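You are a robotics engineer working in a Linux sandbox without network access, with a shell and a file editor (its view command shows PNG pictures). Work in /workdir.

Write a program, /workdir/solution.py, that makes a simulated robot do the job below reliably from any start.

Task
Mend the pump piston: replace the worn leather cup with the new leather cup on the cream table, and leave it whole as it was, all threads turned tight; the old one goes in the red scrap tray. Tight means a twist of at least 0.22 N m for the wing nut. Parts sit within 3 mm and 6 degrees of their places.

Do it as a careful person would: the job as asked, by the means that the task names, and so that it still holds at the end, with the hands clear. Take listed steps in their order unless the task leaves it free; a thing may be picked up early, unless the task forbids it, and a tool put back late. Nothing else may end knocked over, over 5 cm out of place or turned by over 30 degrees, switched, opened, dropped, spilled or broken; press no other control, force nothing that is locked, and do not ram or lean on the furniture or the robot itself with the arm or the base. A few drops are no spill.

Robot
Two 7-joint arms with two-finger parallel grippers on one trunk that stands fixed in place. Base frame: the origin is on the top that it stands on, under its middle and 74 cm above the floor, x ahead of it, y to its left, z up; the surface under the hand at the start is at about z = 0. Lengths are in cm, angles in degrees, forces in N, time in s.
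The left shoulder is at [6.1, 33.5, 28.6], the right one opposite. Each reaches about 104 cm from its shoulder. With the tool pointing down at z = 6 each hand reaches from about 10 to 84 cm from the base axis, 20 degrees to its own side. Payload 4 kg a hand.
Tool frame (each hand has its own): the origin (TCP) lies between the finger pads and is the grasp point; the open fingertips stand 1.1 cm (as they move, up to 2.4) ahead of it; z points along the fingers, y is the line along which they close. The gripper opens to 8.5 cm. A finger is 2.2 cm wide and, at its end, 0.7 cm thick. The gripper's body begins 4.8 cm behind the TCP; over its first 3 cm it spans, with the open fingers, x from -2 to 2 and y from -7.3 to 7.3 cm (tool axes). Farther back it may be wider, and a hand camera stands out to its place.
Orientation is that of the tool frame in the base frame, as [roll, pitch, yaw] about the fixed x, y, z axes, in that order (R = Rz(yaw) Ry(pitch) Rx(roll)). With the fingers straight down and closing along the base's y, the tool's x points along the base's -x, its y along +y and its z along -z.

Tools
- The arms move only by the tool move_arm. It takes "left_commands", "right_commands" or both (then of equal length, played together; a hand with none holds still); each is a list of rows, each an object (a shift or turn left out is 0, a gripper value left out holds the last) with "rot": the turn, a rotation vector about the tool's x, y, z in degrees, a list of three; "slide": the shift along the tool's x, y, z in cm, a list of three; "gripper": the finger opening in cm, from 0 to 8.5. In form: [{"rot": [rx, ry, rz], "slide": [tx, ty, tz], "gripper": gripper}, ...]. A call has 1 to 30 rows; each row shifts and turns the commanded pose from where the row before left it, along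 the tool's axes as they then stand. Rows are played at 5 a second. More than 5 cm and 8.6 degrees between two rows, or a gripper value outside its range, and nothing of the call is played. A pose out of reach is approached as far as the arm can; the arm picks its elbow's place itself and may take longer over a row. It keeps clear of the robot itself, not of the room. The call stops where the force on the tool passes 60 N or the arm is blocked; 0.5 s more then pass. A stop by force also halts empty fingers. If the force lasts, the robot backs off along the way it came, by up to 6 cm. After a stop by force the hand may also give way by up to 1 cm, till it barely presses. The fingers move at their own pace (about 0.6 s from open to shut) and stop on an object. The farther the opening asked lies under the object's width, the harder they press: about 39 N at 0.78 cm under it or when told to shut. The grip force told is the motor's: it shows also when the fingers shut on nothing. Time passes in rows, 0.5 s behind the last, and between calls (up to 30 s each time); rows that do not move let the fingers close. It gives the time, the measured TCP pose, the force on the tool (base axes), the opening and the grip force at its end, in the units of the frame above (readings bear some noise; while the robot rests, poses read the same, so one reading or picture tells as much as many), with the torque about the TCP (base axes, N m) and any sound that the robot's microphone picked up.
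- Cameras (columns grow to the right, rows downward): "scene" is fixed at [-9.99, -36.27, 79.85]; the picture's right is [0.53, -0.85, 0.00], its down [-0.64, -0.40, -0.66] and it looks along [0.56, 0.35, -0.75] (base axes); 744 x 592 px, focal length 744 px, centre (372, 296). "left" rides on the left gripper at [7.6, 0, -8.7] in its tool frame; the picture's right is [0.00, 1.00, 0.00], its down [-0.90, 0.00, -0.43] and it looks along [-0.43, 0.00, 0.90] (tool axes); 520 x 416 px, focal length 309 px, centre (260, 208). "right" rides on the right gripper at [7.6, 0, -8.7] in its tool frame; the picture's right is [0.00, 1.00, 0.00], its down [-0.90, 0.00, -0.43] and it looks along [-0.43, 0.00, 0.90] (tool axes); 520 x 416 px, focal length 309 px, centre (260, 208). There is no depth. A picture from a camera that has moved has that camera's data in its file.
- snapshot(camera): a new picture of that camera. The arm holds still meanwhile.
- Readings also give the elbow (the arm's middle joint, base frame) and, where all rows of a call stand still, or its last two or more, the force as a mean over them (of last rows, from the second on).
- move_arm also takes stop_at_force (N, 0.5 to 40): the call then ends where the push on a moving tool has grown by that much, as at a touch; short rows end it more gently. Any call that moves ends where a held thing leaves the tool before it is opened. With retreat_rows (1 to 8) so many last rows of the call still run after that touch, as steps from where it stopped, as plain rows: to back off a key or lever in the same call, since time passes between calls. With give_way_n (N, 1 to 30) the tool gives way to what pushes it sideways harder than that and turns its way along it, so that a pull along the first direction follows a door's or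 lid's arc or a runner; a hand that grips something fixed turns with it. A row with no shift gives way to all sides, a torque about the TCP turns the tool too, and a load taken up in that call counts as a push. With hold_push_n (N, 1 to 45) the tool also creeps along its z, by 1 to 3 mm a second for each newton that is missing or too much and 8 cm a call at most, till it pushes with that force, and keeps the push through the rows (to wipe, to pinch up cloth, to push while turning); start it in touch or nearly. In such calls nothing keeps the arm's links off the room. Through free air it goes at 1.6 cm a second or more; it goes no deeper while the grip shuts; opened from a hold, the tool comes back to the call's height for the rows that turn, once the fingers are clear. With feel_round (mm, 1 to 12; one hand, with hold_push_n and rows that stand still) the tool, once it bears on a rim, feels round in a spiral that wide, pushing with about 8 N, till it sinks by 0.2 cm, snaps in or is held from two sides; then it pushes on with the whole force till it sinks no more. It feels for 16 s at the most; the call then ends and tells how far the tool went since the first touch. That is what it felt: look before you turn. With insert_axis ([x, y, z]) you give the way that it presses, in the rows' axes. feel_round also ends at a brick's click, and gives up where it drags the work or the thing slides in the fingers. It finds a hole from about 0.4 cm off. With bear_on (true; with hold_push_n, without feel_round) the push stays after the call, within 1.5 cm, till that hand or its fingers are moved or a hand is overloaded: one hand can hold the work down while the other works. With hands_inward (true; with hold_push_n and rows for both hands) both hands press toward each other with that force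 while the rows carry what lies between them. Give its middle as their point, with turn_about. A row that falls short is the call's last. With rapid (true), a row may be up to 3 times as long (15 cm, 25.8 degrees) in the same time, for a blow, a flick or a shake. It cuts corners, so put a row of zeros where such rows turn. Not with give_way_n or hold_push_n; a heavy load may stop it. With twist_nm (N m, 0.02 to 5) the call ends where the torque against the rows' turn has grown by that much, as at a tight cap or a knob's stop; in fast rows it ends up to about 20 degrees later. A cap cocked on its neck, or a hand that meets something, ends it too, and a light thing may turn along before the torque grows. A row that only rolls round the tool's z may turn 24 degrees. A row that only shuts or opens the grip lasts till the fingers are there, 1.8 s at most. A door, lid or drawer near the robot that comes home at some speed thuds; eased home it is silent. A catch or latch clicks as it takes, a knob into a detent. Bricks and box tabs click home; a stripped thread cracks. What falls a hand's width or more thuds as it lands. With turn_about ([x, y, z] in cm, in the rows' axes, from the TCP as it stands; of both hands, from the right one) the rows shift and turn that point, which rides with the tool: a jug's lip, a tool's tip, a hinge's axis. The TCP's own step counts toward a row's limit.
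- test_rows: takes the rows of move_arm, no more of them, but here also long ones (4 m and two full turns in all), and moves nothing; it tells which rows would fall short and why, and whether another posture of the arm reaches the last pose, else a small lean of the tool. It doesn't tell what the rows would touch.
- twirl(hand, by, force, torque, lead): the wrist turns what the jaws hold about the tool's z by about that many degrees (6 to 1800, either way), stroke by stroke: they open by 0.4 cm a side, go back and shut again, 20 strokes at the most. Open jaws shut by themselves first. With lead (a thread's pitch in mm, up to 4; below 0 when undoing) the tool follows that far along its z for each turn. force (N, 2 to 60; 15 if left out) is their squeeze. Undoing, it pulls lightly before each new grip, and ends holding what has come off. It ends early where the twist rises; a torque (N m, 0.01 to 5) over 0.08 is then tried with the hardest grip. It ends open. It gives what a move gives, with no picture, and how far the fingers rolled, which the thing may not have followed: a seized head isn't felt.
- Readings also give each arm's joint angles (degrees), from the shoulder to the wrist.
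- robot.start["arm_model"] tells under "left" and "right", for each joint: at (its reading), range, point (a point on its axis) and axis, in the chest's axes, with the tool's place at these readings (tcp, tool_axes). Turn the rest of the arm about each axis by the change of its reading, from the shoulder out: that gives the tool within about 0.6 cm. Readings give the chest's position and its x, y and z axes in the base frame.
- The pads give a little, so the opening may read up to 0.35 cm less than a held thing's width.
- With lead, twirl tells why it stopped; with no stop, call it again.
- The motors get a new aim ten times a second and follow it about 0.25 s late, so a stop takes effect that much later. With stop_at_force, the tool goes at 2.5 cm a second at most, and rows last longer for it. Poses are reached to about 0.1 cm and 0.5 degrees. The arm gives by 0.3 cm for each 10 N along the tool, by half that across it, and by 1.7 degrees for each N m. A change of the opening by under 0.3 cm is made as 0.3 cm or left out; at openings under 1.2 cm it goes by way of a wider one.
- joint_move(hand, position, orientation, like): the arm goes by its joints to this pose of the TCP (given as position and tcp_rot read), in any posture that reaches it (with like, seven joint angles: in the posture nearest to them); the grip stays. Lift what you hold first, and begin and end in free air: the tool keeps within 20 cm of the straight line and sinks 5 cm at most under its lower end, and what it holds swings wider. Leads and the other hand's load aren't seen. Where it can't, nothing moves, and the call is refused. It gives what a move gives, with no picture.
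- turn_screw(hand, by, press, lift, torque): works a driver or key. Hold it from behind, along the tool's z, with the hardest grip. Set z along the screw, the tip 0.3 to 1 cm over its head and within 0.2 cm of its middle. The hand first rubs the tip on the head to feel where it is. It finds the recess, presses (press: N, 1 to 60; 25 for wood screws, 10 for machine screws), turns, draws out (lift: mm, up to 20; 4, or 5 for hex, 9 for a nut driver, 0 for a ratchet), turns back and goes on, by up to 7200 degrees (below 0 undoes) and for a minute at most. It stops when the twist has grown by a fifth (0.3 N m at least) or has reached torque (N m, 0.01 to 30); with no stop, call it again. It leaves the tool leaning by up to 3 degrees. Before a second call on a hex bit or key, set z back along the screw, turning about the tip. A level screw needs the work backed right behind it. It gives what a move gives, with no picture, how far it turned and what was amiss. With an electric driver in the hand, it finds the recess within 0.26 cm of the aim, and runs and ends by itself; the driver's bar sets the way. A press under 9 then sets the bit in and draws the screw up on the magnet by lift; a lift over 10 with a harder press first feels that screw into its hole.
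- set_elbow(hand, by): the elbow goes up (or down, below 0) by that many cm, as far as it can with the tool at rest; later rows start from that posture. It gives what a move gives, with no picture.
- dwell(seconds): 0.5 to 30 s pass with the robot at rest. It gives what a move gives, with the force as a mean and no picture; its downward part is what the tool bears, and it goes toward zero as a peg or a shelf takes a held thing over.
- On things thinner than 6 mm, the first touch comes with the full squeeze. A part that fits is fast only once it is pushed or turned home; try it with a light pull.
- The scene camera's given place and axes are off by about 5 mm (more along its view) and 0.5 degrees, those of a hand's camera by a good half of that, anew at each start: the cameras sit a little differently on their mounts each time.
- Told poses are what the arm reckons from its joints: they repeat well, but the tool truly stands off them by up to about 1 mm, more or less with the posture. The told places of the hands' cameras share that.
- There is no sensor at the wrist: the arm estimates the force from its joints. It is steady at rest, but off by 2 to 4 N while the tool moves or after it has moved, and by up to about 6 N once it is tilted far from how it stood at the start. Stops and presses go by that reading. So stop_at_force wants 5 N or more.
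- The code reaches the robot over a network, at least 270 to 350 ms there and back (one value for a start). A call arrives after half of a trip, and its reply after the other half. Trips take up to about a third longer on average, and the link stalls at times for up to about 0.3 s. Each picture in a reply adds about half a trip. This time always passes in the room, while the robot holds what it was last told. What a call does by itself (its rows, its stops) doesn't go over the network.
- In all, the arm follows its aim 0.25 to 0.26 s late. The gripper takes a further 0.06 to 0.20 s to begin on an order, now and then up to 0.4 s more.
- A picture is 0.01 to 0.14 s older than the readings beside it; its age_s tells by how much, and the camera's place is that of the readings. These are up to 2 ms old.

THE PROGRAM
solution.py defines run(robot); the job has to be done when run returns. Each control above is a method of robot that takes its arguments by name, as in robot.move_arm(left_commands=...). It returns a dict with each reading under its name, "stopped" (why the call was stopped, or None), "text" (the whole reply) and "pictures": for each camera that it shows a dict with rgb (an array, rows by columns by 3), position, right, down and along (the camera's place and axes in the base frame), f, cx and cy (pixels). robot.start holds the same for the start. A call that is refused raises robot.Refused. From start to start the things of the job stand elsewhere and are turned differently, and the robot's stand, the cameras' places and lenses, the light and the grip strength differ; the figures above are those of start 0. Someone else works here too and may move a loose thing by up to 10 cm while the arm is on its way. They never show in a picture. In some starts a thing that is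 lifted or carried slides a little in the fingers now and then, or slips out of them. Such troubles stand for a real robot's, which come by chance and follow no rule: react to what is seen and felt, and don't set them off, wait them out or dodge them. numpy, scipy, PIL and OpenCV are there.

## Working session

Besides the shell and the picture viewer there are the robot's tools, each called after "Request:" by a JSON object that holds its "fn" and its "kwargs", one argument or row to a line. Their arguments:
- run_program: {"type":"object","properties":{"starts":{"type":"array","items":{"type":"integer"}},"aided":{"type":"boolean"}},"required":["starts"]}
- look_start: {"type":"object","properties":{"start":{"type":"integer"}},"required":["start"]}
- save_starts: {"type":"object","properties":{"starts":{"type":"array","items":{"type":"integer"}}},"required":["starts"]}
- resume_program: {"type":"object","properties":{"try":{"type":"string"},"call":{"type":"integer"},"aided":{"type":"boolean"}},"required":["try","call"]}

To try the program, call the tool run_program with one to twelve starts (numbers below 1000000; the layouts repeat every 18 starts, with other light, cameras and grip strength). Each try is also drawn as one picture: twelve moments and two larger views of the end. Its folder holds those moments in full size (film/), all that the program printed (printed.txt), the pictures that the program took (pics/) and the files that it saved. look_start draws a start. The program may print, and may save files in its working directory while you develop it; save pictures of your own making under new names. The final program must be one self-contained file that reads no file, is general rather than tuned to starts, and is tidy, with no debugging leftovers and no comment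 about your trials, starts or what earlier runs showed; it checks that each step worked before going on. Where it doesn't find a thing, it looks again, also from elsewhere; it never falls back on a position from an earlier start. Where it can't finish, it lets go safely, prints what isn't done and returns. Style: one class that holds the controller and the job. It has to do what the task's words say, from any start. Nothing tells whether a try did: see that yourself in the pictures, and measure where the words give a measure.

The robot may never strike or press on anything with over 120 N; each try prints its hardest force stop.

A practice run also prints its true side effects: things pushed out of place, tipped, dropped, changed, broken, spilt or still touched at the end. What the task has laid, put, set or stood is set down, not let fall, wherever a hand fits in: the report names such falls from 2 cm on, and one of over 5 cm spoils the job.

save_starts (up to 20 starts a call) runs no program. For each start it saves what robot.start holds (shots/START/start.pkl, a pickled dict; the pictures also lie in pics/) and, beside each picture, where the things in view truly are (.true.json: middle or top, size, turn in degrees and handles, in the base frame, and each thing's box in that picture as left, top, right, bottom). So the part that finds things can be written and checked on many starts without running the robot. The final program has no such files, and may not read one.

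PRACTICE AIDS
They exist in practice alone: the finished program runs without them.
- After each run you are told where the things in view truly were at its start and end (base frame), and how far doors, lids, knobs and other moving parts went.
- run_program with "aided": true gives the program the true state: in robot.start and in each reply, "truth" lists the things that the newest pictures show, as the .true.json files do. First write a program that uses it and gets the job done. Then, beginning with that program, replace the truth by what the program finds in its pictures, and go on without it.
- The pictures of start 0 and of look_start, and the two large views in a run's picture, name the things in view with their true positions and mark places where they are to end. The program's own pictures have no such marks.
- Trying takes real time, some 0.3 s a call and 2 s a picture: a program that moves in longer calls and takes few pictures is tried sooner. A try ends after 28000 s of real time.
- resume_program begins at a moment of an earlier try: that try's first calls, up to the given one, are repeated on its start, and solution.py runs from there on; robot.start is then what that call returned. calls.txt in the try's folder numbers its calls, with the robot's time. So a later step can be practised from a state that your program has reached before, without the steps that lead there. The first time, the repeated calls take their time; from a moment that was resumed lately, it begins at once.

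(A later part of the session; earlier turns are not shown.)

```bash
cd /workdir; grep -v "^    {\|^    -" runs/011_start10/printed.txt | cut -c1-210 | head -230
```

```text
1 park 3.7 [35.96, 20.02, 69.97] psi 0 F [1.7, 1.8, 0.0] M [-0.3, 0.28, -0.13] 1.96 0.0 j7 163.0 el [9.61, 42.11, 69.48] 
2 survey 5.5 [28.46, 5.05, 28.2] psi -27 F [1.1, -1.6, 2.1] M [0.24, 0.23, 0.04] 8.51 0.0 j7 86.2 el [17.02, -22.8, 67.92] 
3 snap survey
4 snap scene
5 view 7.9 [28.48, 5.01, 18.01] psi -27 F [1.1, -1.9, 0.1] M [0.22, 0.19, -0.04] 8.51 0.0 j7 83.8 el [19.8, -20.0, 66.1] 
6 snap piston
7 view 11.3 [28.52, 5.05, 18.01] psi -117 F [1.3, -0.9, -0.1] M [0.07, 0.15, -0.03] 8.51 0.0 j7 4.2 el [15.2, -17.51, 66.57] 
8 snap piston
9 view 14.7 [28.52, 4.99, 18.03] psi 152 F [0.6, 0.1, 0.5] M [-0.09, 0.07, -0.05] 8.51 0.2 j7 -74.4 el [11.09, -14.71, 66.1] 
10 snap piston
11 over 17.6 [28.53, 5.0, 17.0] psi 90 F [1.7, -0.8, 1.4] M [0.02, 0.22, -0.02] 6.33 0.0 j7 -127.1 el [7.8, -11.6, 64.8] 
12 to 18.5 [28.58, 4.95, 15.0] psi 90 F [1.3, -2.3, -0.1] M [0.24, 0.16, 0.02] 6.33 0.0 j7 -125.9 el [8.2, -10.6, 64.1] 
14 down 21.6 [28.47, 5.0, 12.18] psi 90 F [2.8, -1.4, 1.1] M [0.15, 0.37, 0.0] 6.33 0.0 j7 -124.2 el [8.8, -9.11, 63.11] 
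16 snap nut grip
17 undo 27.2 [28.51, 5.09, 12.31] psi -89 F [1.0, 2.4, -1.5] M [0.12, -0.06, -0.08] 2.07 30.0 j7 23.8 el [19.79, -16.39, 64.7] 
18 snap nut turned
   pull 0.0 [1.8, 4.1, -7.6] [28.5, 5.0, 10.7] 90.0 mid [0.01 0.04]
24 snap nut grip
25 undo 41.9 [28.52, 5.06, 12.44] psi -89 F [0.5, 0.6, -0.4] M [0.02, 0.17, -0.07] 2.07 29.7 j7 24.0 el [19.99, -16.52, 64.71] 
26 snap nut turned
   pull 0.0 [0.6, 3.3, -7.8] [28.5, 5.0, 10.8] -89.0 mid [0.02 0.02]
32 undo 55.6 [28.49, 5.13, 12.4] psi -90 F [0.2, 1.2, 0.5] M [0.33, 0.03, -0.11] 2.07 30.1 j7 23.5 el [20.02, -16.43, 64.7] 
   pull 0.01 [2.3, 3.1, -6.3] [28.5, 5.0, 10.9] 91.0 mid [0.01 0.04]
38 undo 69.2 [28.51, 5.08, 12.47] psi -89 F [0.5, 1.4, 0.8] M [0.04, 0.05, 0.04] 2.07 30.1 j7 23.6 el [20.01, -16.51, 64.71] 
   pull 0.01 [1.5, 3.2, -5.7] [28.5, 5.0, 11.0] -89.0 mid [0.02 0.04]
44 undo 82.2 [28.5, 5.03, 12.64] psi -90 F [1.6, 0.2, -1.8] M [0.03, 0.19, 0.07] 2.07 29.6 j7 23.3 el [20.0, -16.61, 64.7] 
   pull 0.0 [1.9, 1.1, -7.4] [28.5, 5.0, 11.1] 91.0 mid [0.01 0.03]
50 undo 95.3 [28.51, 5.07, 12.72] psi -89 F [1.3, 1.3, 0.2] M [0.32, 0.07, 0.06] 2.07 29.8 j7 24.2 el [19.81, -16.7, 64.78] 
   pull 0.0 [2.6, 3.1, -6.0] [28.5, 5.0, 11.2] -89.0 mid [0.01 0.03]
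56 snap nut grip
57 undo 109.7 [28.51, 5.01, 12.74] psi -90 F [1.7, -0.6, -4.1] M [0.24, 0.08, -0.04] 2.07 29.8 j7 23.3 el [19.91, -16.6, 64.8] 
58 snap nut turned
   pull 0.0 [2.5, 0.7, -12.1] [28.5, 5.0, 11.3] 91.0 mid [-0.    0.03]
64 undo 124.5 [28.5, 5.09, 12.89] psi -90 F [2.8, 1.2, -0.8] M [0.22, 0.12, 0.06] 2.07 30.0 j7 23.1 el [19.9, -16.81, 64.9] 
   pull 0.0 [3.9, 2.8, -6.7] [28.5, 5.0, 11.3] -89.0 mid [0.01 0.03]
70 undo 137.7 [28.49, 5.02, 13.03] psi -89 F [0.3, -2.3, 0.3] M [0.03, 0.19, -0.06] 2.07 29.7 j7 23.6 el [19.8, -16.7, 64.89] 
   pull 0.0 [2.1, -0.6, -5.6] [28.5, 5.0, 11.4] 91.0 mid [-0.01  0.04]
76 undo 151.0 [28.52, 5.07, 13.07] psi -90 F [0.8, 0.7, 0.4] M [0.09, 0.1, -0.05] 2.07 30.0 j7 22.9 el [19.9, -16.9, 64.89] 
   pull 0.0 [1.0, 2.4, -4.5] [28.5, 5.0, 11.5] -89.0 mid [0.01 0.04]
82 undo 164.0 [28.5, 4.98, 13.17] psi -90 F [1.4, -2.7, -0.8] M [0.24, 0.12, -0.05] 2.07 29.6 j7 23.0 el [20.01, -17.0, 64.91] 
  ** moved wing nut [28.5  5.  11.6] -> [28.5  5.  11.9] tilt 0 yaw 91.0 t 165.4
   pull 0.32 [1.9, -0.7, -0.5] [28.5, 5.0, 11.9] 91.0 mid [0.   0.02]
  ** held wing nut rel [-0.02  0.01  1.59] tilt 0 yaw 91.0 at [28.5, 5.0, 11.9] t 165.4
84 snap freed
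85 lift 167.2 [28.51, 5.05, 14.7] psi -90 F [1.4, -1.5, 0.7] M [0.1, 0.21, -0.02] 2.07 29.8 j7 23.1 el [19.5, -17.71, 65.37] 
86 snap lifted wing nut
yaw [  3.7 -83.2   4. ] mid -113
87 rise 168.8 [28.49, 5.02, 15.43] psi -90 F [2.0, -0.8, -2.3] M [0.06, 0.25, -0.01] 2.07 29.8 j7 23.5 el [19.3, -18.0, 65.61] 
88 over 170.5 [21.53, -7.18, 15.52] psi -83 F [1.5, -0.8, -0.1] M [0.04, 0.22, 0.0] 0.0 22.2 j7 31.7 el [13.21, -26.91, 69.59] ['heard: thud', 'stopped in row 4 (right hand): the held thing left the tool; the c
  ** held wing nut rel [ 0.46  0.44 14.42] tilt 0 yaw 106.0 at [21.9, -6.6, 1.1] t 170.5
LOST wing nut {'name': 'wing nut', 'centre': [21.9, -6.6, 1.1], 'size': [5.2, 2.1, 2.1], 'yaw': 106.0, 'tilt': 0, 'foot_top_z': [0.0, 2.1]}
89 snap lost wing nut
91 to 173.9 [21.48, -7.26, 22.03] psi -83 F [0.6, 0.2, -2.6] M [-0.08, -0.01, -0.12] 0.0 22.3 j7 35.6 el [9.59, -30.6, 70.39] 
92 snap lost high wing nut
93 snap lost
{'name': 'wing nut', 'centre': [21.9, -6.6, 1.1], 'size': [5.2, 2.1, 2.1], 'yaw': 106.0, 'tilt': 0, 'foot_top_z': [0.0, 2.1]}
yaw [  3.6 -74.    4. ] mid -119
94 over 176.0 [21.91, -6.57, 16.96] psi -74 F [1.1, -0.8, -1.2] M [0.01, -0.02, 0.04] 4.49 0.1 j7 40.9 el [13.0, -27.52, 69.7] 
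95 snap high wing nut
96 low 177.9 [21.89, -6.6, 7.96] psi -74 F [1.1, -1.0, -0.3] M [0.09, 0.04, 0.01] 4.49 0.0 j7 32.9 el [18.4, -20.6, 66.8] 
97 snap low wing nut
98 near 179.3 [21.94, -6.63, 5.19] psi -74 F [3.0, 0.1, 0.7] M [-0.06, 0.4, 0.0] 4.49 0.0 j7 30.4 el [19.79, -17.9, 65.39] 
100 down 182.3 [21.93, -6.48, 2.74] psi -74 F [1.3, 0.6, 0.2] M [-0.11, 0.16, -0.01] 4.49 0.0 j7 28.1 el [20.41, -15.08, 63.79] 
101 snap around wing nut
102 grip 184.6 [21.92, -6.51, 2.72] psi -74 F [1.5, 0.3, 0.4] M [-0.1, 0.17, 0.0] 2.07 29.6 j7 28.0 el [20.41, -15.08, 63.79] 
  ** held wing nut rel [-0.07 -0.05  1.62] tilt 0 yaw 106.0 at [21.9, -6.6, 1.1] t 184.6
103 snap gripped wing nut
yaw [   4.  -101.7    4. ] mid -102
104 rise 186.7 [21.89, -6.67, 15.48] psi -74 F [0.9, -0.3, -0.7] M [0.0, 0.04, 0.02] 2.07 29.7 j7 38.8 el [14.2, -26.71, 69.39] 
105 over 188.9 [35.52, 17.3, 15.49] psi -102 F [0.8, -0.4, -0.3] M [-0.04, 0.03, -0.02] 2.07 29.7 j7 13.9 el [23.5, -9.21, 58.51] 
106 snap carried wing nut
107 sink 190.7 [35.49, 17.2, 3.72] psi -102 F [0.8, -1.5, -0.5] M [0.17, 0.04, 0.04] 2.07 29.7 j7 12.9 el [25.82, -5.81, 53.89] 
108 touch 193.5 [35.47, 17.17, 2.76] psi -102 F [1.1, 0.6, 1.0] M [-0.2, 0.08, 0.03] 2.07 30.3 j7 12.7 el [26.01, -5.5, 53.39] ["stopped in row 10 (right hand): the force on the tool changed by as much as was a
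109 snap set wing nut
110 open 195.3 [35.47, 17.16, 2.75] psi -102 F [1.0, 0.5, 0.7] M [-0.19, 0.08, 0.03] 4.0 0.1 j7 12.8 el [26.01, -5.5, 53.39] 
111 up 196.7 [35.53, 17.15, 10.08] psi -102 F [2.6, 0.4, -0.3] M [-0.16, 0.38, 0.07] 4.0 0.0 j7 13.4 el [24.71, -7.92, 56.71] 
112 snap laid wing nut
113 rise 198.3 [35.49, 17.08, 16.92] psi -102 F [0.0, -1.6, -0.4] M [0.17, 0.08, -0.14] 4.0 0.0 j7 14.0 el [23.49, -9.8, 59.0] 
114 over 200.1 [28.45, 5.14, 16.99] psi -115 F [-0.5, -0.6, 1.2] M [0.03, -0.1, 0.06] 4.99 0.2 j7 1.1 el [17.82, -18.19, 66.19] 
115 snap stack brass follower
116 near 201.6 [28.49, 5.01, 14.05] psi -115 F [1.3, -0.9, 1.0] M [0.07, 0.15, 0.1] 4.99 0.2 j7 0.8 el [18.78, -16.89, 65.31] 
118 down 204.8 [28.51, 4.98, 10.88] psi -115 F [2.0, -0.4, 0.2] M [0.11, 0.25, 0.02] 4.99 0.1 j7 0.2 el [19.79, -15.41, 64.19] 
120 grip 207.2 [28.59, 5.09, 11.01] psi -115 F [1.4, 0.9, -0.4] M [-0.19, 0.25, 0.03] 2.39 29.8 j7 0.1 el [19.71, -15.22, 64.19] 
  ** held brass follower rel [-0.11 -0.06  2.61] tilt 0 yaw -90.0 at [28.5, 5.0, 8.4] t 207.2
121 snap gripped on rod brass follower
122 lift 210.4 [28.54, 5.06, 15.71] psi -115 F [0.6, 1.5, -1.6] M [-0.26, 0.04, 0.03] 2.39 29.7 j7 1.3 el [18.3, -17.71, 65.78] 
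123 snap lifted brass follower
yaw [  3.7 -86.    4. ] mid -116
124 over 212.7 [21.46, -7.13, 15.42] psi -86 F [1.3, 0.0, 0.5] M [-0.04, 0.25, -0.07] 2.39 29.8 j7 28.1 el [13.41, -26.78, 69.51] 
125 snap carried brass follower
126 sink 214.6 [21.5, -7.02, 4.69] psi -86 F [0.9, -0.2, 0.7] M [-0.03, 0.13, 0.0] 2.39 29.5 j7 18.3 el [19.51, -17.39, 65.3] 
127 touch 217.6 [21.6, -7.12, 3.77] psi -86 F [2.3, -0.5, 0.3] M [0.0, 0.33, 0.1] 2.39 29.5 j7 17.9 el [19.9, -16.51, 64.7] ["stopped in row 10 (right hand): the force on the tool changed by as much as was aske
128 snap set brass follower
129 open 219.2 [21.6, -7.12, 3.77] psi -86 F [2.7, -0.3, -0.1] M [0.0, 0.36, 0.11] 4.0 0.1 j7 17.9 el [19.9, -16.51, 64.7] 
130 up 220.4 [21.42, -7.1, 10.04] psi -86 F [1.5, -0.6, -1.3] M [0.03, 0.17, 0.04] 4.0 0.0 j7 22.1 el [16.81, -22.7, 67.89] 
131 snap laid brass follower
132 rise 222.1 [21.44, -7.06, 17.01] psi -86 F [0.5, 1.1, -0.4] M [-0.21, 0.12, -0.05] 4.0 0.0 j7 28.2 el [12.7, -27.9, 69.82] 
133 over 223.7 [28.6, 5.14, 16.93] psi -108 F [1.2, -0.4, 0.4] M [-0.03, 0.05, -0.05] 7.59 0.0 j7 5.2 el [18.99, -18.6, 65.91] 
134 snap stack worn leather cup
135 near 225.1 [28.46, 5.0, 13.99] psi -108 F [0.6, 0.5, -0.1] M [-0.17, 0.07, -0.08] 7.59 0.0 j7 4.4 el [19.8, -17.39, 65.21] 
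137 down 229.1 [28.48, 5.09, 8.92] psi -108 F [1.3, -1.2, 1.3] M [0.03, 0.2, -0.01] 7.59 0.1 j7 3.1 el [21.5, -15.0, 63.3] 
139 grip 232.1 [28.56, 5.05, 9.0] psi -108 F [0.3, -0.3, 1.2] M [-0.06, 0.2, 0.04] 5.15 8.0 j7 2.9 el [21.48, -14.81, 63.19] 
  ** held worn leather cup rel [-0.06 -0.04  1.4 ] tilt 0 yaw -90.0 at [28.5, 5.0, 7.6] t 232.1
140 snap gripped on rod worn leather cup
141 lift 235.6 [28.54, 5.03, 14.19] psi -108 F [1.4, -0.1, -1.2] M [-0.19, 0.05, 0.02] 5.15 8.1 j7 4.3 el [19.81, -17.51, 65.19] 
142 snap lifted worn leather cup
yaw [   3.7 -180.     4. ] mid -150
143 rise 237.1 [28.49, 4.98, 15.48] psi -108 F [0.6, -1.1, -1.2] M [0.12, 0.1, 0.01] 5.15 8.5 j7 4.7 el [19.5, -18.21, 65.59] 
144 over 239.8 [33.57, -22.04, 15.46] psi 180 F [0.6, 1.3, 0.8] M [-0.34, 0.1, 0.03] 5.15 8.2 j7 -18.5 el [14.02, -29.59, 69.79] 
145 snap carried worn leather cup
146 sink 241.8 [33.51, -22.02, 3.52] psi -180 F [3.0, -0.4, 1.7] M [-0.01, 0.35, 0.01] 5.15 7.8 j7 -12.3 el [25.68, -24.61, 64.8] 
147 touch 244.6 [33.56, -21.93, 2.54] psi -180 F [2.2, 0.4, 1.8] M [0.01, 0.46, 0.01] 5.15 7.5 j7 -12.6 el [26.7, -23.89, 64.09] ["stopped in row 10 (right hand): the force on the tool changed by as much as was
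148 snap set worn leather cup
149 open 246.3 [33.55, -21.93, 2.53] psi -180 F [2.4, 0.3, 0.9] M [-0.03, 0.44, 0.02] 6.65 0.0 j7 -12.6 el [26.6, -23.9, 64.09] 
150 up 247.6 [33.55, -22.07, 9.95] psi 180 F [2.0, -2.0, 0.0] M [0.26, 0.22, -0.09] 6.65 0.0 j7 -15.2 el [18.71, -26.8, 68.2] 
151 snap laid worn leather cup
152 rise 249.2 [33.52, -22.0, 17.09] psi 180 F [0.6, -1.1, 0.3] M [0.06, -0.03, 0.05] 6.65 0.0 j7 -18.9 el [12.4, -29.91, 70.1] 
153 over 251.6 [28.47, 4.98, 16.81] psi -128 F [1.5, -1.4, 1.5] M [0.08, 0.18, -0.01] 6.65 0.1 j7 -11.9 el [17.98, -18.12, 66.09] 
154 snap bare
yaw [   4.  -104.2    4. ] mid -104
155 over 254.0 [24.89, 23.03, 16.97] psi -104 F [0.5, -0.3, -0.4] M [0.02, -0.05, -0.07] 7.64 0.1 j7 -2.5 el [19.39, -6.11, 58.1] 
156 snap high leather cup
157 low 255.9 [24.9, 23.0, 8.01] psi -104 F [2.1, 0.1, 1.1] M [-0.05, 0.31, 0.0] 7.64 0.1 j7 -2.6 el [20.19, -3.59, 55.2] 
158 snap low leather cup
159 near 257.4 [24.95, 23.13, 5.26] psi -105 F [2.8, -1.6, 1.5] M [0.22, 0.35, -0.08] 7.68 0.1 j7 -3.3 el [20.51, -2.61, 53.8] 
161 down 260.4 [24.89, 22.96, 2.2] psi -104 F [1.3, 0.3, 1.9] M [-0.14, 0.1, 0.06] 7.64 0.1 j7 -3.3 el [20.89, -1.61, 52.42] 
162 snap around leather cup
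163 grip 262.8 [24.89, 23.0, 2.36] psi -104 F [1.2, -0.7, 4.5] M [0.03, 0.05, 0.02] 5.15 10.0 j7 -3.0 el [20.98, -1.6, 52.28] 
  ** held leather cup rel [0.01 0.02 1.56] tilt 0 yaw -142.0 at [24.9, 23.0, 0.8] t 262.8
164 snap gripped leather cup
165 raise 264.5 [24.95, 22.95, 4.32] psi -104 F [3.5, -2.6, -1.3] M [0.27, 0.37, -0.09] 5.15 9.2 j7 -3.2 el [20.59, -2.41, 53.49] 
166 snap raised leather cup
167 rise 266.4 [24.85, 22.97, 14.5] psi -104 F [0.8, 0.2, 0.4] M [-0.14, 0.07, -0.02] 5.15 9.7 j7 -2.0 el [19.4, -5.5, 57.51] 
168 over 268.3 [28.49, 4.98, 14.58] psi -113 F [-0.2, -0.6, 0.4] M [0.05, 0.03, -0.01] 5.15 9.7 j7 0.9 el [19.3, -17.7, 65.41] 
169 snap above leather cup
170 aim 269.7 [28.5, 5.05, 13.25] psi -113 F [1.1, -1.7, 1.4] M [0.08, 0.13, 0.07] 5.15 9.6 j7 0.2 el [19.8, -16.91, 64.92] 
172 snap aimed leather cup
173 thread 275.5 [28.54, 5.08, 11.27] psi -113 F [0.9, -1.1, -1.7] M [0.03, 0.12, -0.18] 5.15 9.4 j7 0.1 el [20.5, -15.9, 64.19] ["stopped in row 18 (right hand): the force on the tool changed by as much as was
  ** held leather cup rel [ 0.   -0.04  1.47] tilt 5 yaw -151.0 at [28.5, 5.1, 9.8] t 275.5
174 snap stuck leather cup
175 feel 290.3 [28.48, 4.95, 8.78] psi -113 F [2.0, -0.3, 0.1] M [-0.07, 0.19, 0.04] 5.47 17.7 j7 -1.0 el [21.29, -14.51, 63.19] ['the right tool went since the first touch: [-0.02, -0.09, -0.33]', 'stopped in 
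  ** held leather cup rel [ 0.06 -0.    1.18] tilt 0 yaw -153.0 at [28.5, 5.0, 7.6] t 290.3
176 snap seated leather cup
{'name': 'leather cup', 'centre': [28.5, 5.0, 7.6], 'size': [5.6, 5.6, 1.6], 'yaw': -153.0, 'tilt': 0, 'foot_top_z': [6.8, 8.4]}
177 open 292.1 [28.46, 4.95, 8.77] psi -113 F [1.8, -0.1, -0.3] M [-0.09, 0.19, 0.03] 6.65 0.1 j7 -1.0 el [21.28, -14.49, 63.09] 
178 up 293.5 [28.47, 5.0, 17.01] psi -113 F [1.5, -1.1, 0.1] M [0.15, 0.16, -0.03] 6.65 0.1 j7 1.2 el [18.7, -18.79, 66.11] 
179 snap fitted leather cup
{'name': 'leather cup', 'centre': [28.5, 5.0, 7.6], 'size': [5.6, 5.6, 1.6], 'yaw': -153.0, 'tilt': 0, 'foot_top_z': [6.8, 8.4]}
yaw [  3.7 -84.5   4. ] mid -114
180 over 296.3 [21.62, -7.04, 16.96] psi -84 F [2.8, -3.2, 0.4] M [0.48, 0.37, -0.01] 5.04 0.2 j7 29.5 el [13.11, -28.01, 69.8] 
181 snap high brass follower
182 low 298.9 [21.69, -7.33, 8.06] psi -85 F [1.7, 0.3, -0.8] M [-0.11, 0.27, 0.01] 5.04 0.1 j7 20.5 el [18.59, -21.3, 67.01] 
183 snap low brass follower
184 near 300.4 [21.54, -7.24, 5.19] psi -84 F [1.2, -0.1, 1.0] M [0.09, 0.12, 0.07] 5.04 0.0 j7 17.7 el [19.91, -18.39, 65.5] 
186 down 302.8 [21.62, -7.19, 3.8] psi -85 F [0.9, 0.1, -0.2] M [0.03, 0.1, 0.01] 5.04 0.1 j7 16.3 el [20.41, -16.8, 64.58] 
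187 snap around brass follower
188 grip 304.8 [21.63, -7.17, 3.83] psi -85 F [0.9, 0.4, 0.1] M [0.11, 0.09, 0.03] 2.37 29.7 j7 16.2 el [20.41, -16.8, 64.7] 
  ** held brass follower rel [-0.02 -0.03  2.63] tilt 0 yaw -61.0 at [21.6, -7.2, 1.2] t 304.8
189 snap gripped brass follower
190 raise 306.6 [21.65, -7.2, 5.78] psi -85 F [1.7, -0.5, -0.4] M [0.06, 0.23, -0.06] 2.37 30.1 j7 17.4 el [19.51, -18.91, 65.91] 
191 snap raised brass follower
192 rise 308.6 [21.59, -7.26, 16.11] psi -84 F [1.5, 0.0, -0.6] M [-0.01, 0.15, -0.05] 2.37 30.2 j7 28.1 el [13.71, -27.7, 69.61] 
193 over 310.2 [28.52, 5.15, 15.84] psi -100 F [1.4, -0.9, -1.7] M [0.02, 0.07, 0.01] 2.37 29.8 j7 10.8 el [20.3, -18.6, 65.5] 
194 snap above brass follower
195 aim 311.6 [28.53, 4.94, 14.98] psi -100 F [0.3, -0.2, -1.7] M [-0.1, 0.07, 0.05] 2.37 29.6 j7 10.2 el [20.31, -18.5, 65.4] 
198 snap aimed brass follower
199 thread 320.6 [28.5, 4.99, 11.05] psi -100 F [1.6, -1.7, 1.3] M [0.16, 0.2, 0.13] 2.37 29.9 j7 8.3 el [21.48, -16.41, 63.98] ["stopped in row 28 (right hand): the force on the tool changed by as much as was 
200 snap seated brass follower
{'name': 'brass follower', 'centre': [28.5, 5.0, 8.4], 'size': [4.4, 4.4, 2.4], 'yaw': -77.0, 'tilt': 0, 'foot_top_z': [7.2, 9.6]}
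201 open 322.4 [28.5, 4.99, 11.04] psi -100 F [1.5, -1.7, 0.8] M [0.15, 0.18, 0.13] 4.0 0.0 j7 8.3 el [21.48, -16.41, 63.98] 
202 up 323.6 [28.52, 5.03, 17.0] psi -100 F [1.4, -0.4, 0.2] M [0.08, 0.23, -0.04] 4.0 0.0 j7 11.0 el [19.9, -19.31, 65.9] 
203 snap fitted brass follower
{'name': 'brass follower', 'centre': [28.5, 5.0, 8.4], 'size': [4.4, 4.4, 2.4], 'yaw': -77.0, 'tilt': 0, 'foot_top_z': [7.2, 9.6]}
yaw [   3.9 -101.     4. ] mid -111
204 over 325.9 [35.57, 17.1, 16.97] psi -101 F [-0.6, -0.9, -0.4] M [0.06, -0.04, -0.01] 4.53 0.1 j7 11.5 el [24.79, -10.41, 58.7] 
205 snap high wing nut
206 low 327.8 [35.54, 17.09, 8.05] psi -101 F [1.0, 0.5, -0.1] M [-0.07, 0.09, 0.03] 4.53 0.0 j7 9.9 el [26.28, -8.0, 55.71] 
207 snap low wing nut
208 near 329.2 [35.52, 17.1, 5.19] psi -101 F [0.5, -1.5, 0.0] M [0.19, 0.12, 0.05] 4.53 0.0 j7 10.0 el [27.1, -7.09, 54.21] 
209 down 331.2 [35.47, 17.1, 2.66] psi -101 F [0.6, 0.0, 1.3] M [-0.12, 0.11, 0.07] 4.53 0.1 j7 9.7 el [27.6, -6.29, 52.89] 
210 snap around wing nut
211 grip 333.0 [35.45, 17.09, 2.64] psi -101 F [1.7, -1.0, 0.7] M [0.07, 0.2, -0.1] 2.07 29.7 j7 9.2 el [27.49, -6.41, 53.09] 
  ** held wing nut rel [-0.01 -0.05  1.54] tilt 0 yaw 79.0 at [35.4, 17.1, 1.1] t 333.0
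212 snap gripped wing nut
213 raise 334.9 [35.49, 17.06, 4.72] psi -101 F [1.9, -0.4, -1.6] M [-0.11, 0.26, -0.11] 2.07 30.0 j7 9.5 el [27.09, -7.1, 54.1] 
214 snap raised wing nut
215 rise 336.7 [35.41, 17.11, 14.86] psi -101 F [0.9, -0.9, -0.6] M [0.11, 0.17, -0.01] 2.07 29.6 j7 10.8 el [25.11, -9.79, 58.0] 
216 over 338.3 [32.4, 11.67, 14.87] psi -65 F [2.1, -0.6, 0.6] M [0.04, 0.28, -0.11] 0.0 24.1 j7 40.5 el [25.39, -15.0, 61.3] ['heard: thud', 'stopped in row 5 (right hand): the held thing left the tool; the co
  ** held wing nut rel [ 1.11  1.63 13.78] tilt 0 yaw 98.0 at [33.5, 13.4, 1.1] t 338.3
LOST wing nut {'name': 'wing nut', 'centre': [33.5, 13.4, 1.1], 'size': [5.2, 2.1, 2.1], 'yaw': 98.0, 'tilt': 0, 'foot_top_z': [0.0, 2.1]}
217 snap lost wing nut
219 to 341.9 [32.45, 11.64, 22.07] psi -65 F [0.7, -1.3, 0.6] M [0.19, 0.08, 0.04] 0.0 24.1 j7 42.9 el [23.8, -16.99, 63.2] 
220 snap lost high wing nut
221 snap lost
{'name': 'wing nut', 'centre': [33.5, 13.4, 1.1], 'size': [5.2, 2.1, 2.1], 'yaw': 98.0, 'tilt': 0, 'foot_top_z': [0.0, 2.1]}
yaw [  3.7 -82.    4. ] mid -108
222 over 344.2 [33.48, 13.44, 16.92] psi -82 F [2.2, -2.2, 0.9] M [0.21, 0.31, 0.14] 4.55 0.0 j7 27.4 el [24.8, -13.71, 60.9] 
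223 snap high wing nut
224 low 346.1 [33.51, 13.39, 8.02] psi -82 F [1.1, -1.8, 0.9] M [0.26, 0.16, 0.04] 4.55 0.1 j7 24.9 el [26.69, -10.9, 57.8] 
225 snap low wing nut
226 near 347.5 [33.46, 13.42, 5.13] psi -82 F [1.8, 0.8, 0.2] M [-0.22, 0.36, -0.07] 4.55 0.0 j7 24.1 el [27.41, -9.81, 56.39] 
228 down 350.6 [33.53, 13.47, 2.66] psi -82 F [1.5, -1.3, 0.6] M [0.17, 0.17, 0.08] 4.55 0.0 j7 23.8 el [28.0, -8.71, 54.99] 
229 snap around wing nut
230 grip 352.2 [33.54, 13.47, 2.7] psi -82 F [1.6, -1.3, 0.6] M [0.17, 0.18, 0.08] 2.07 29.8 j7 23.8 el [28.02, -8.78, 55.0] 
  ** held wing nut rel [-0.06 -0.04  1.6 ] tilt 0 yaw 98.0 at [33.5, 13.4, 1.1] t 352.2
231 snap gripped wing nut
232 raise 353.8 [33.46, 13.42, 4.67] psi -82 F [1.1, 0.2, -0.6] M [-0.12, 0.14, -0.05] 2.07 29.9 j7 23.9 el [27.49, -9.61, 56.2] 
233 snap raised wing nut
234 rise 355.7 [33.48, 13.43, 15.01] psi -82 F [2.3, 1.1, -0.8] M [-0.2, 0.25, -0.05] 2.07 30.0 j7 26.5 el [25.2, -13.21, 60.4] 
235 over 358.1 [28.46, 4.97, 14.83] psi -16 F [2.6, 1.1, 0.0] M [-0.24, 0.47, -0.06] 2.07 29.3 j7 80.2 el [26.4, -21.01, 63.4] 
236 snap above wing nut
237 aim 359.5 [28.52, 5.19, 13.73] psi -16 F [2.6, -0.6, -0.7] M [0.09, 0.35, -0.01] 2.07 29.8 j7 79.3 el [26.8, -20.42, 62.87] 
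240 snap aimed wing nut
241 touch 364.4 [28.44, 5.02, 13.24] psi -15 F [-0.1, -0.2, 1.7] M [-0.02, -0.12, -0.04] 2.07 29.9 j7 79.3 el [26.89, -20.29, 62.8] ["stopped in row 8 (right hand): the force on the tool changed by as much as w
242 snap nut touch
243 run 368.7 [28.59, 5.02, 13.16] psi 164 F [3.3, -3.0, 2.7] M [0.13, 0.23, 0.01] 2.07 29.8 j7 -70.2 el [15.49, -14.4, 65.09] 
   pull 0.0 [3.9, -1.8, -1.0]
249 run 381.7 [28.58, 5.03, 13.05] psi 164 F [5.4, 0.7, 4.2] M [-0.09, 0.3, -0.16] 2.07 30.0 j7 -70.4 el [15.5, -14.31, 65.1] 
253 run 393.5 [28.49, 5.02, 12.94] psi 164 F [-0.2, -0.1, 0.6] M [-0.13, 0.2, 0.06] 2.07 29.3 j7 -69.9 el [15.6, -14.3, 65.11] 
257 run 405.4 [28.53, 5.05, 12.85] psi 164 F [4.2, -3.8, 0.5] M [0.08, 0.42, 0.05] 2.07 30.1 j7 -70.4 el [15.61, -14.19, 65.01] 
261 run 416.2 [28.6, 5.0, 12.81] psi 164 F [5.2, -2.0, 2.3] M [0.09, 0.28, 0.06] 2.07 30.1 j7 -70.3 el [15.59, -14.21, 64.99] 
265 run 429.2 [28.52, 5.04, 12.72] psi 164 F [0.2, -2.1, 0.3] M [0.25, 0.04, -0.05] 2.07 29.6 j7 -69.8 el [15.6, -14.09, 64.9] 
269 run 439.9 [28.6, 5.0, 12.6] psi 164 F [1.6, -3.7, 0.5] M [0.15, 0.01, 0.08] 2.07 30.2 j7 -69.9 el [15.49, -14.1, 64.98] 
273 run 450.8 [28.55, 5.04, 12.56] psi 164 F [3.4, 2.0, 0.8] M [0.01, 0.19, -0.02] 2.07 29.8 j7 -70.6 el [15.81, -14.09, 64.89] 
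277 run 461.8 [28.45, 5.05, 12.4] psi 164 F [-1.2, -0.6, -2.1] M [-0.17, 0.25, 0.0] 2.07 29.4 j7 -70.2 el [15.77, -14.0, 64.79] 
281 run 472.6 [28.56, 5.01, 12.37] psi 164 F [3.2, -0.7, 2.5] M [0.27, 0.02, 0.06] 2.07 29.9 j7 -70.2 el [15.6, -13.99, 64.89] 
285 run 483.2 [28.54, 5.03, 12.3] psi 164 F [2.0, -2.2, 1.8] M [-0.07, 0.25, 0.13] 2.07 30.2 j7 -69.8 el [15.68, -13.9, 64.8] 
289 run 492.0 [28.51, 5.0, 12.31] psi -40 F [-0.2, -0.8, 1.5] M [0.16, -0.01, 0.02] 1.96 30.1 j7 57.4 el [26.0, -19.3, 63.0] ['stopped in row 3 (right hand): the torque grew by the amount asked; the commanded p
290 tight 493.0 [28.5, 5.01, 12.31] psi -43 F [0.8, -0.2, 2.3] M [0.05, 0.14, 0.4] 2.0 29.6 j7 54.8 el [25.7, -19.2, 63.11] 
291 tight 494.0 [28.51, 5.0, 12.31] psi -47 F [0.8, -0.8, -0.3] M [-0.04, 0.15, 0.32] 2.05 29.8 j7 51.7 el [25.49, -19.09, 63.21] 
```

```bash
cd /workdir; grep "\*\*\|LOST\|feel\|stuck" runs/011_start12/printed.txt | cut -c1-210; ls -la runs/011_start12; head -3 runs/011_start12/printed.txt | cut -c1-200
```

```text
  ** moved wing nut [ 27.2 -22.3  11.6] -> [ 27.1 -22.4  11.9] tilt 0 yaw 130.0 t 175.4
  ** held wing nut rel [-0.03 -0.04  1.61] tilt 0 yaw 130.0 at [27.1, -22.4, 11.9] t 175.4
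  ** held brass follower rel [-0.06  0.01  2.57] tilt 0 yaw -45.0 at [27.2, -22.3, 8.4] t 203.6
  ** held worn leather cup rel [-0.05 -0.02  1.4 ] tilt 0 yaw -45.0 at [27.2, -22.3, 7.6] t 227.7
  ** held leather cup rel [0.02 0.04 1.55] tilt 0 yaw -99.0 at [12.8, 5.0, 0.8] t 261.8
158 snap stuck leather cup
159 feel 282.7 [27.24, -22.29, 9.15] psi -109 F [-1.0, -0.3, 1.7] M [0.02, -0.16, 0.16] 5.16 14.4 j7 15.0 el [19.78, -34.01, 68.29] ['the right tool went since the first touch: [-0.06, -0.1, -2.24]', 'stopped i
  ** held brass follower rel [-0.04 -0.05  2.55] tilt 0 yaw -15.0 at [17.3, -12.4, 1.2] t 295.0
181 snap stuck brass follower
182 feel 313.1 [27.27, -22.27, 10.96] psi -104 F [0.4, -1.0, 2.1] M [0.11, 0.08, 0.16] 2.35 40.7 j7 23.0 el [18.02, -35.49, 68.8] ['the right tool went since the first touch: [-0.02, 0.02, -1.81]', 'stopped in 
  ** moved wing nut [ 30.9 -35.7   1.1] -> [ 34.5 -35.4   1.1] tilt 0 yaw 2.0 t 323.1
  ** moved wing nut [ 34.5 -35.4   1.1] -> [ 38.3 -35.    1.1] tilt 0 yaw 5.0 t 324.1
  ** held wing nut rel [-0.02  0.05  1.62] tilt 0 yaw 5.0 at [38.3, -35.1, 1.1] t 340.7
total 43516
drwxr-xr-x  4 agent agent     4096 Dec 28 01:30 .
drwxr-xr-x 13 agent agent     4096 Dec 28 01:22 ..
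-rw-r--r--  1 agent agent     5742 Jan  1  1970 calls.txt
drwxr-xr-x  2 agent agent     4096 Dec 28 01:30 film
-rw-r--r--  1 agent agent  1400072 Jan  1  1970 film.png
drwxr-xr-x  2 agent agent     4096 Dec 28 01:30 pics
-rw-r--r--  1 agent agent    22979 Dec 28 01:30 printed.txt
-rw-r--r--  1 agent agent 43087694 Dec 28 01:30 shots.pkl
-rw-r--r--  1 agent agent    12874 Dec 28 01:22 solution.py
1 park 4.0 [35.96, 19.99, 69.99] psi 0 F [-1.1, -0.2, -1.7] M [-0.07, -0.07, 0.11] 2.0 0.0 j7 175.0 el [4.19, 38.3, 70.3] 
2 survey 11.0 [29.35, -28.0, 28.68] psi -113 F [-1.0, -0.4, 0.7] M [0.16, -0.05, 0.04] 8.53 0.0 j7 57.3 el [0.3, -33.91, 70.29] 
3 survey 12.8 [27.18, -22.27, 28.15] psi -71 F [0.9, 0.9, -0.3] M [-0.02, 0.05, 0.09] 8.53 0.1 j7 84.4 el [0.51, -34.81, 70.32] 
```

Request:
{"fn": "run_program", "kwargs": {
  "starts": [0,1,2,3,4,5,6,7,8,9,11,13],
  "aided": true
}}

```text
start 0: the program ran to its end; ended at 485 s after 262 calls; force stops 0; side effects: none; picture: runs/012_start0/film.png
truly, at the start (base frame, cm): leather cup middle [35.0, -6.5, 5.0], turned 0.0 degrees; piston spacer middle [35.0, -6.5, 5.7], turned 0.0 degrees; leather cup middle [12.2, -1.9, 0.8], turned -97.0 degrees; brass follower middle [35.0, -6.5, 8.4], turned 0.0 degrees; wing nut middle [35.0, -6.5, 10.6], turned 0.0 degrees; worn leather cup middle [35.0, -6.5, 7.6], turned 0.0 degrees; pump scrap top [62.0, -1.5, 0.4], turned 0.0 degrees; leaflet middle [46.0, 28.8, 13.3], turned -10.0 degrees; red scrap tray middle [62.0, -1.5, 1.2], turned 0.0 degrees
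truly, at the end (base frame, cm): leather cup middle [35.0, -6.5, 5.0], turned 0.0 degrees; piston spacer middle [35.0, -6.5, 5.7], turned 0.0 degrees; leather cup middle [35.0, -6.5, 7.6], turned -29.0 degrees; brass follower middle [35.0, -6.5, 8.4], turned 8.0 degrees; wing nut middle [35.0, -6.5, 10.6], turned -21.0 degrees; worn leather cup middle [62.0, -1.6, 1.2], turned 19.0 degrees; pump scrap top [62.0, -1.6, 0.4], turned 0.0 degrees; red scrap tray middle [62.0, -1.6, 1.2], turned 0.0 degrees; leaflet middle [46.0, 28.8, 13.3], turned -10.0 degrees
158 F [-1.3, -1.6, 3.2] M [0.21, -0.01, 0.12] 2.08 38.6 j7 -64.8 el [19.61, -21.31, 66.7] 
    {'name': 'wing nut', 'centre': [35.0, -6.5, 11.0], 'size': [5.2, 2.1, 2.1], 'yaw': -23.0, 'tilt': 0, 'foot_top_z': [9.9, 12.0]}
236 run 431.3 [35.0, -6.61, 12.54] psi 157 F [-0.4, -1.1, 4.3] M [-0.01, 0.07, 0.09] 2.08 38.7 j7 -64.7 el [19.8, -21.49, 66.61] 
    {'name': 'wing nut', 'centre': [35.0, -6.5, 10.9], 'size': [5.2, 2.1, 2.1], 'yaw': 156.0, 'tilt': 0, 'foot_top_z': [9.8, 11.9]}
240 run 442.4 [34.99, -6.6, 12.42] psi 157 F [0.7, -0.6, 2.9] M [-0.07, 0.04, 0.1] 2.08 39.3 j7 -64.9 el [19.81, -21.29, 66.61] 
    {'name': 'wing nut', 'centre': [35.0, -6.5, 10.8], 'size': [5.2, 2.1, 2.1], 'yaw': -24.0, 'tilt': 0, 'foot_top_z': [9.7, 11.8]}
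244 run 453.3 [34.96, -6.61, 12.3] psi 158 F [-1.7, -1.9, 0.3] M [0.05, 0.11, 0.15] 2.08 38.7 j7 -64.1 el [19.9, -21.4, 66.63] 
    {'name': 'wing nut', 'centre': [35.0, -6.5, 10.7], 'size': [5.2, 2.1, 2.1], 'yaw': 156.0, 'tilt': 0, 'foot_top_z': [9.7, 11.8]}
248 run 466.0 [35.0, -6.61, 12.24] psi 158 F [1.1, -0.4, -0.6] M [0.06, 0.24, 0.09] 1.95 38.5 j7 -64.1 el [19.89, -21.21, 66.51] 
    {'name': 'wing nut', 'centre': [35.0, -6.5, 10.6], 'size': [5.2, 2.1, 2.1], 'yaw': -1.0, 'tilt': 0, 'foot_top_z': [9.6, 11.7]}
252 run 474.8 [35.0, -6.6, 12.25] psi -45 F [0.6, -1.0, 0.7] M [0.1, -0.04, -0.1] 1.95 38.8 j7 63.8 el [28.39, -29.3, 64.01] ['stopped in row 3 (right hand): the torque grew by the amount asked; the commanded pose is now the measured one']
    {'name': 'wing nut', 'centre': [35.0, -6.5, 10.6], 'size': [5.2, 2.1, 2.1], 'yaw': -20.0, 'tilt': 0, 'foot_top_z': [9.6, 11.7]}
253 tight 475.9 [34.96, -6.56, 12.25] psi -48 F [0.5, -0.5, 0.9] M [0.18, 0.08, 0.56] 1.99 38.9 j7 61.2 el [28.21, -29.0, 64.09] 
    -20.0
254 tight 476.9 [34.96, -6.55, 12.25] psi -52 F [1.7, 0.1, 0.2] M [0.01, 0.17, 0.47] 2.04 38.8 j7 58.0 el [27.91, -28.8, 64.3] 
    -20.0
255 tight 478.0 [34.98, -6.58, 12.24] psi -55 F [1.3, -1.3, 0.7] M [-0.01, 0.09, 0.99] 2.08 38.8 j7 55.5 el [27.7, -28.61, 64.39] 
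    -20.0
256 snap tight
257 open 479.8 [34.97, -6.57, 12.23] psi -57 F [0.7, 0.3, 0.0] M [-0.04, 0.15, -0.01] 3.97 0.1 j7 54.2 el [27.61, -28.49, 64.41] 
258 to 481.2 [34.98, -6.57, 19.03] psi -57 F [-0.4, -0.5, -0.6] M [0.19, 0.09, 0.02] 3.97 0.1 j7 59.9 el [23.79, -30.8, 66.7] 
259 snap done
260 to 483.3 [34.96, -6.62, 30.03] psi -57 F [-0.5, 0.6, -1.0] M [-0.08, 0.03, -0.03] 3.97 0.0 j7 66.4 el [18.81, -32.51, 68.71] 
261 snap end
262 snap end

start 1: the program ran to its end; ended at 456 s after 254 calls; force stops 0; side effects: none; picture: runs/012_start1/film.png
truly, at the start (base frame, cm): leather cup middle [45.0, -1.5, 5.0], turned 0.0 degrees; piston spacer middle [45.0, -1.5, 5.7], turned 0.0 degrees; leather cup middle [38.5, 9.1, 0.8], turned -85.0 degrees; brass follower middle [45.0, -1.5, 8.4], turned 0.0 degrees; wing nut middle [45.0, -1.5, 10.6], turned 0.0 degrees; worn leather cup middle [45.0, -1.5, 7.6], turned 0.0 degrees; pump scrap top [72.0, 3.5, 0.4], turned 0.0 degrees; leaflet middle [36.6, 32.4, 13.3], turned -12.0 degrees
truly, at the end (base frame, cm): leather cup middle [45.0, -1.5, 5.0], turned 0.0 degrees; piston spacer middle [45.0, -1.5, 5.7], turned 0.0 degrees; leather cup middle [45.0, -1.5, 7.6], turned -87.0 degrees; brass follower middle [45.0, -1.6, 8.4], turned -43.0 degrees; wing nut middle [45.0, -1.5, 11.0], turned -41.0 degrees; worn leather cup middle [70.8, 3.0, 1.2], turned 43.0 degrees; pump scrap top [72.0, 3.5, 0.4], turned 0.0 degrees; red scrap tray middle [72.0, 3.5, 1.2], turned 0.0 degrees; leaflet middle [36.6, 32.4, 13.3], turned -12.0 degrees
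-0.4, 0.1, -1.5] M [-0.21, -0.18, 0.03] 2.09 33.7 j7 11.6 el [16.41, -3.31, 56.6] 
    15.0
234 tight 434.8 [45.04, -1.51, 12.66] psi -170 F [0.5, 0.0, -0.1] M [-0.23, 0.0, -0.02] 2.09 33.6 j7 8.1 el [16.3, -3.1, 56.4] 
    11.0
235 tight 435.9 [45.04, -1.51, 12.66] psi -174 F [-0.2, 0.0, -1.2] M [0.0, -0.16, -0.18] 2.09 34.0 j7 5.2 el [16.11, -2.61, 55.9] 
    7.0
236 tight 437.0 [45.04, -1.51, 12.66] psi -178 F [0.2, -0.4, -0.2] M [0.21, -0.03, 0.04] 2.09 33.9 j7 1.6 el [16.0, -2.39, 55.69] 
    3.0
237 tight 438.1 [45.04, -1.51, 12.65] psi 179 F [-0.4, -0.7, -0.8] M [0.02, -0.06, 0.08] 2.09 33.8 j7 -1.9 el [15.91, -2.2, 55.49] 
    -1.0
238 tight 439.2 [45.04, -1.51, 12.65] psi 174 F [0.5, 0.2, -0.4] M [0.01, -0.02, -0.07] 2.09 33.9 j7 -5.7 el [15.8, -2.01, 55.3] 
    -5.0
239 tight 440.3 [45.03, -1.51, 12.65] psi 170 F [-0.1, 0.9, -0.8] M [-0.23, -0.1, 0.1] 2.09 33.8 j7 -9.2 el [15.7, -1.79, 55.1] 
    -9.0
240 tight 441.6 [45.04, -1.51, 12.65] psi 166 F [-1.4, 0.0, -0.3] M [0.08, -0.13, 0.13] 2.09 33.5 j7 -13.1 el [15.59, -1.62, 54.91] 
    -13.0
241 tight 442.6 [45.03, -1.51, 12.65] psi 162 F [-0.1, -0.5, -0.4] M [0.12, -0.15, 0.17] 2.09 33.7 j7 -16.1 el [15.51, -1.11, 54.38] 
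    -17.0
242 tight 443.7 [45.03, -1.51, 12.64] psi 158 F [-0.2, 0.6, 0.3] M [-0.32, 0.11, 0.12] 2.09 33.5 j7 -19.8 el [15.39, -0.9, 54.2] 
    -21.0
243 tight 444.8 [45.03, -1.51, 12.64] psi 154 F [-0.8, 0.1, -0.4] M [-0.11, -0.02, 0.09] 2.09 34.2 j7 -23.5 el [15.3, -0.83, 53.99] 
    -25.0
244 tight 445.9 [45.03, -1.51, 12.64] psi 150 F [-0.6, -0.1, -0.7] M [-0.03, -0.16, -0.03] 2.09 34.4 j7 -27.0 el [15.3, -0.59, 53.8] 
    -29.0
245 tight 446.9 [45.03, -1.52, 12.64] psi 146 F [0.2, -0.1, -0.1] M [-0.03, 0.02, -0.07] 2.09 33.7 j7 -30.8 el [15.21, -0.39, 53.61] 
    -33.0
246 tight 448.0 [45.03, -1.52, 12.64] psi 142 F [0.1, 0.4, 0.1] M [-0.08, 0.07, 0.14] 2.09 33.4 j7 -34.0 el [15.0, 0.01, 53.02] 
    -37.0
247 tight 449.1 [45.03, -1.52, 12.63] psi 138 F [-0.3, 0.8, -1.4] M [-0.2, 0.0, 0.13] 2.09 34.0 j7 -37.6 el [15.0, 0.21, 52.81] 
    -41.0
248 snap tight
249 open 451.1 [45.03, -1.52, 12.63] psi 138 F [0.0, 0.5, -1.5] M [-0.2, 0.0, 0.09] 4.01 0.1 j7 -37.6 el [15.0, 0.21, 52.81] 
250 to 452.4 [45.05, -1.48, 19.09] psi 138 F [-0.9, 0.3, -1.6] M [-0.1, -0.2, -0.11] 4.01 0.0 j7 -41.1 el [13.99, -1.69, 55.51] 
251 snap done
252 to 454.5 [45.01, -1.58, 29.96] psi 138 F [-0.7, -0.6, -0.5] M [0.08, -0.1, -0.13] 4.01 0.1 j7 -46.9 el [13.7, -4.99, 59.01] 
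253 snap end
254 snap end

start 2: the program ran to its end; ended at 386 s after 246 calls; force stops 0; side effects: none; picture: runs/012_start2/film.png
truly, at the start (base frame, cm): leather cup middle [40.0, -6.5, 5.0], turned 0.0 degrees; piston spacer middle [40.0, -6.5, 5.7], turned 0.0 degrees; leather cup middle [47.1, 1.5, 0.8], turned 131.0 degrees; brass follower middle [40.0, -6.5, 8.4], turned 0.0 degrees; wing nut middle [40.0, -6.5, 10.6], turned 0.0 degrees; worn leather cup middle [40.0, -6.5, 7.6], turned 0.0 degrees; pump scrap top [67.0, -1.5, 0.4], turned 0.0 degrees; leaflet middle [51.5, 21.4, 13.3], turned -10.0 degrees
truly, at the end (base frame, cm): leather cup middle [40.0, -6.5, 5.0], turned 0.0 degrees; piston spacer middle [40.0, -6.5, 5.7], turned 0.0 degrees; leather cup middle [40.0, -6.5, 7.6], turned 149.0 degrees; brass follower middle [40.0, -6.5, 8.4], turned 10.0 degrees; wing nut middle [40.0, -6.5, 11.4], turned 71.0 degrees; worn leather cup middle [67.0, -1.4, 1.2], turned 24.0 degrees; pump scrap top [67.0, -1.5, 0.4], turned 0.0 degrees; leaflet middle [51.5, 21.4, 13.3], turned -10.0 degrees; red scrap tray middle [67.0, -1.5, 1.2], turned 0.0 degrees
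[-0.06, -0.23, -0.04] 2.08 36.9 j7 57.5 el [31.51, -30.71, 62.01] 
    127.0
226 tight 366.3 [40.03, -6.53, 13.09] psi -57 F [-0.7, -0.7, 0.2] M [0.07, -0.41, 0.05] 2.08 36.8 j7 54.3 el [31.22, -30.49, 62.2] 
    123.0
227 tight 367.3 [40.03, -6.53, 13.09] psi -61 F [-0.5, -0.2, -0.3] M [-0.03, -0.32, 0.01] 2.08 36.6 j7 51.0 el [31.02, -30.29, 62.4] 
    119.0
228 tight 368.3 [40.02, -6.53, 13.09] psi -66 F [-0.8, 0.7, 0.6] M [-0.2, -0.31, -0.05] 2.08 36.3 j7 47.7 el [30.7, -30.12, 62.5] 
    114.0
229 tight 369.3 [40.02, -6.53, 13.09] psi -70 F [0.9, 1.5, 0.7] M [-0.28, -0.18, 0.06] 2.08 37.1 j7 44.5 el [30.49, -29.78, 62.71] 
    111.0
230 tight 370.3 [40.02, -6.53, 13.09] psi -73 F [-1.5, 0.9, -0.3] M [-0.07, -0.51, 0.08] 2.08 36.4 j7 41.5 el [30.2, -29.6, 62.81] 
    107.0
231 tight 371.4 [40.02, -6.53, 13.08] psi -78 F [0.5, 0.0, -0.2] M [0.0, -0.17, 0.05] 2.08 36.7 j7 38.0 el [29.91, -29.4, 62.99] 
    102.0
232 tight 372.4 [40.02, -6.53, 13.08] psi -82 F [-0.1, -0.2, 0.1] M [-0.07, -0.23, 0.06] 2.08 36.8 j7 34.9 el [29.71, -29.1, 63.2] 
    98.0
233 tight 373.4 [40.01, -6.53, 13.08] psi -86 F [-0.8, -0.5, 0.6] M [0.0, -0.22, 0.12] 2.08 36.5 j7 31.6 el [29.4, -28.88, 63.3] 
    94.0
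234 tight 374.4 [40.01, -6.52, 13.08] psi -90 F [0.9, 0.9, 0.3] M [-0.21, -0.05, 0.01] 2.08 36.8 j7 28.2 el [29.19, -28.49, 63.39] 
    91.0
235 tight 375.4 [40.01, -6.52, 13.08] psi -94 F [0.0, 0.9, 0.8] M [-0.22, -0.34, 0.03] 2.08 36.9 j7 25.1 el [28.99, -28.3, 63.51] 
    87.0
236 tight 376.4 [40.01, -6.52, 13.07] psi -97 F [1.0, 0.9, 0.7] M [-0.14, -0.18, -0.03] 2.08 37.0 j7 21.9 el [28.82, -28.11, 63.6] 
    83.0
237 tight 377.4 [40.01, -6.52, 13.07] psi -102 F [1.5, 1.3, 0.2] M [-0.25, -0.14, -0.12] 2.08 36.9 j7 18.6 el [28.5, -27.9, 63.8] 
    79.0
238 tight 378.4 [40.01, -6.52, 13.07] psi -105 F [0.0, 0.2, 0.9] M [-0.24, -0.32, -0.13] 2.08 36.9 j7 15.5 el [28.31, -27.71, 63.91] 
    75.0
239 tight 379.5 [40.0, -6.52, 13.07] psi -109 F [-0.8, 1.3, -1.6] M [-0.32, -0.3, -0.05] 2.08 36.7 j7 12.3 el [28.1, -27.4, 63.98] 
    71.0
240 snap tight
241 open 381.2 [40.01, -6.52, 13.07] psi -109 F [-0.4, 1.3, -1.6] M [-0.34, -0.32, -0.07] 4.0 0.1 j7 12.3 el [28.1, -27.48, 63.98] 
242 to 382.5 [39.99, -6.46, 19.08] psi -109 F [0.9, -0.2, -0.3] M [0.08, -0.06, -0.09] 4.0 0.2 j7 15.5 el [24.91, -29.0, 65.92] 
243 snap done
244 to 384.6 [39.96, -6.54, 29.94] psi -109 F [-1.0, 1.9, 0.4] M [-0.33, -0.27, -0.03] 4.0 0.0 j7 20.4 el [20.79, -30.51, 67.89] 
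245 snap end
246 snap end

start 3: the program ran to its end; ended at 399 s after 245 calls; force stops 0; side effects: none; picture: runs/012_start3/film.png
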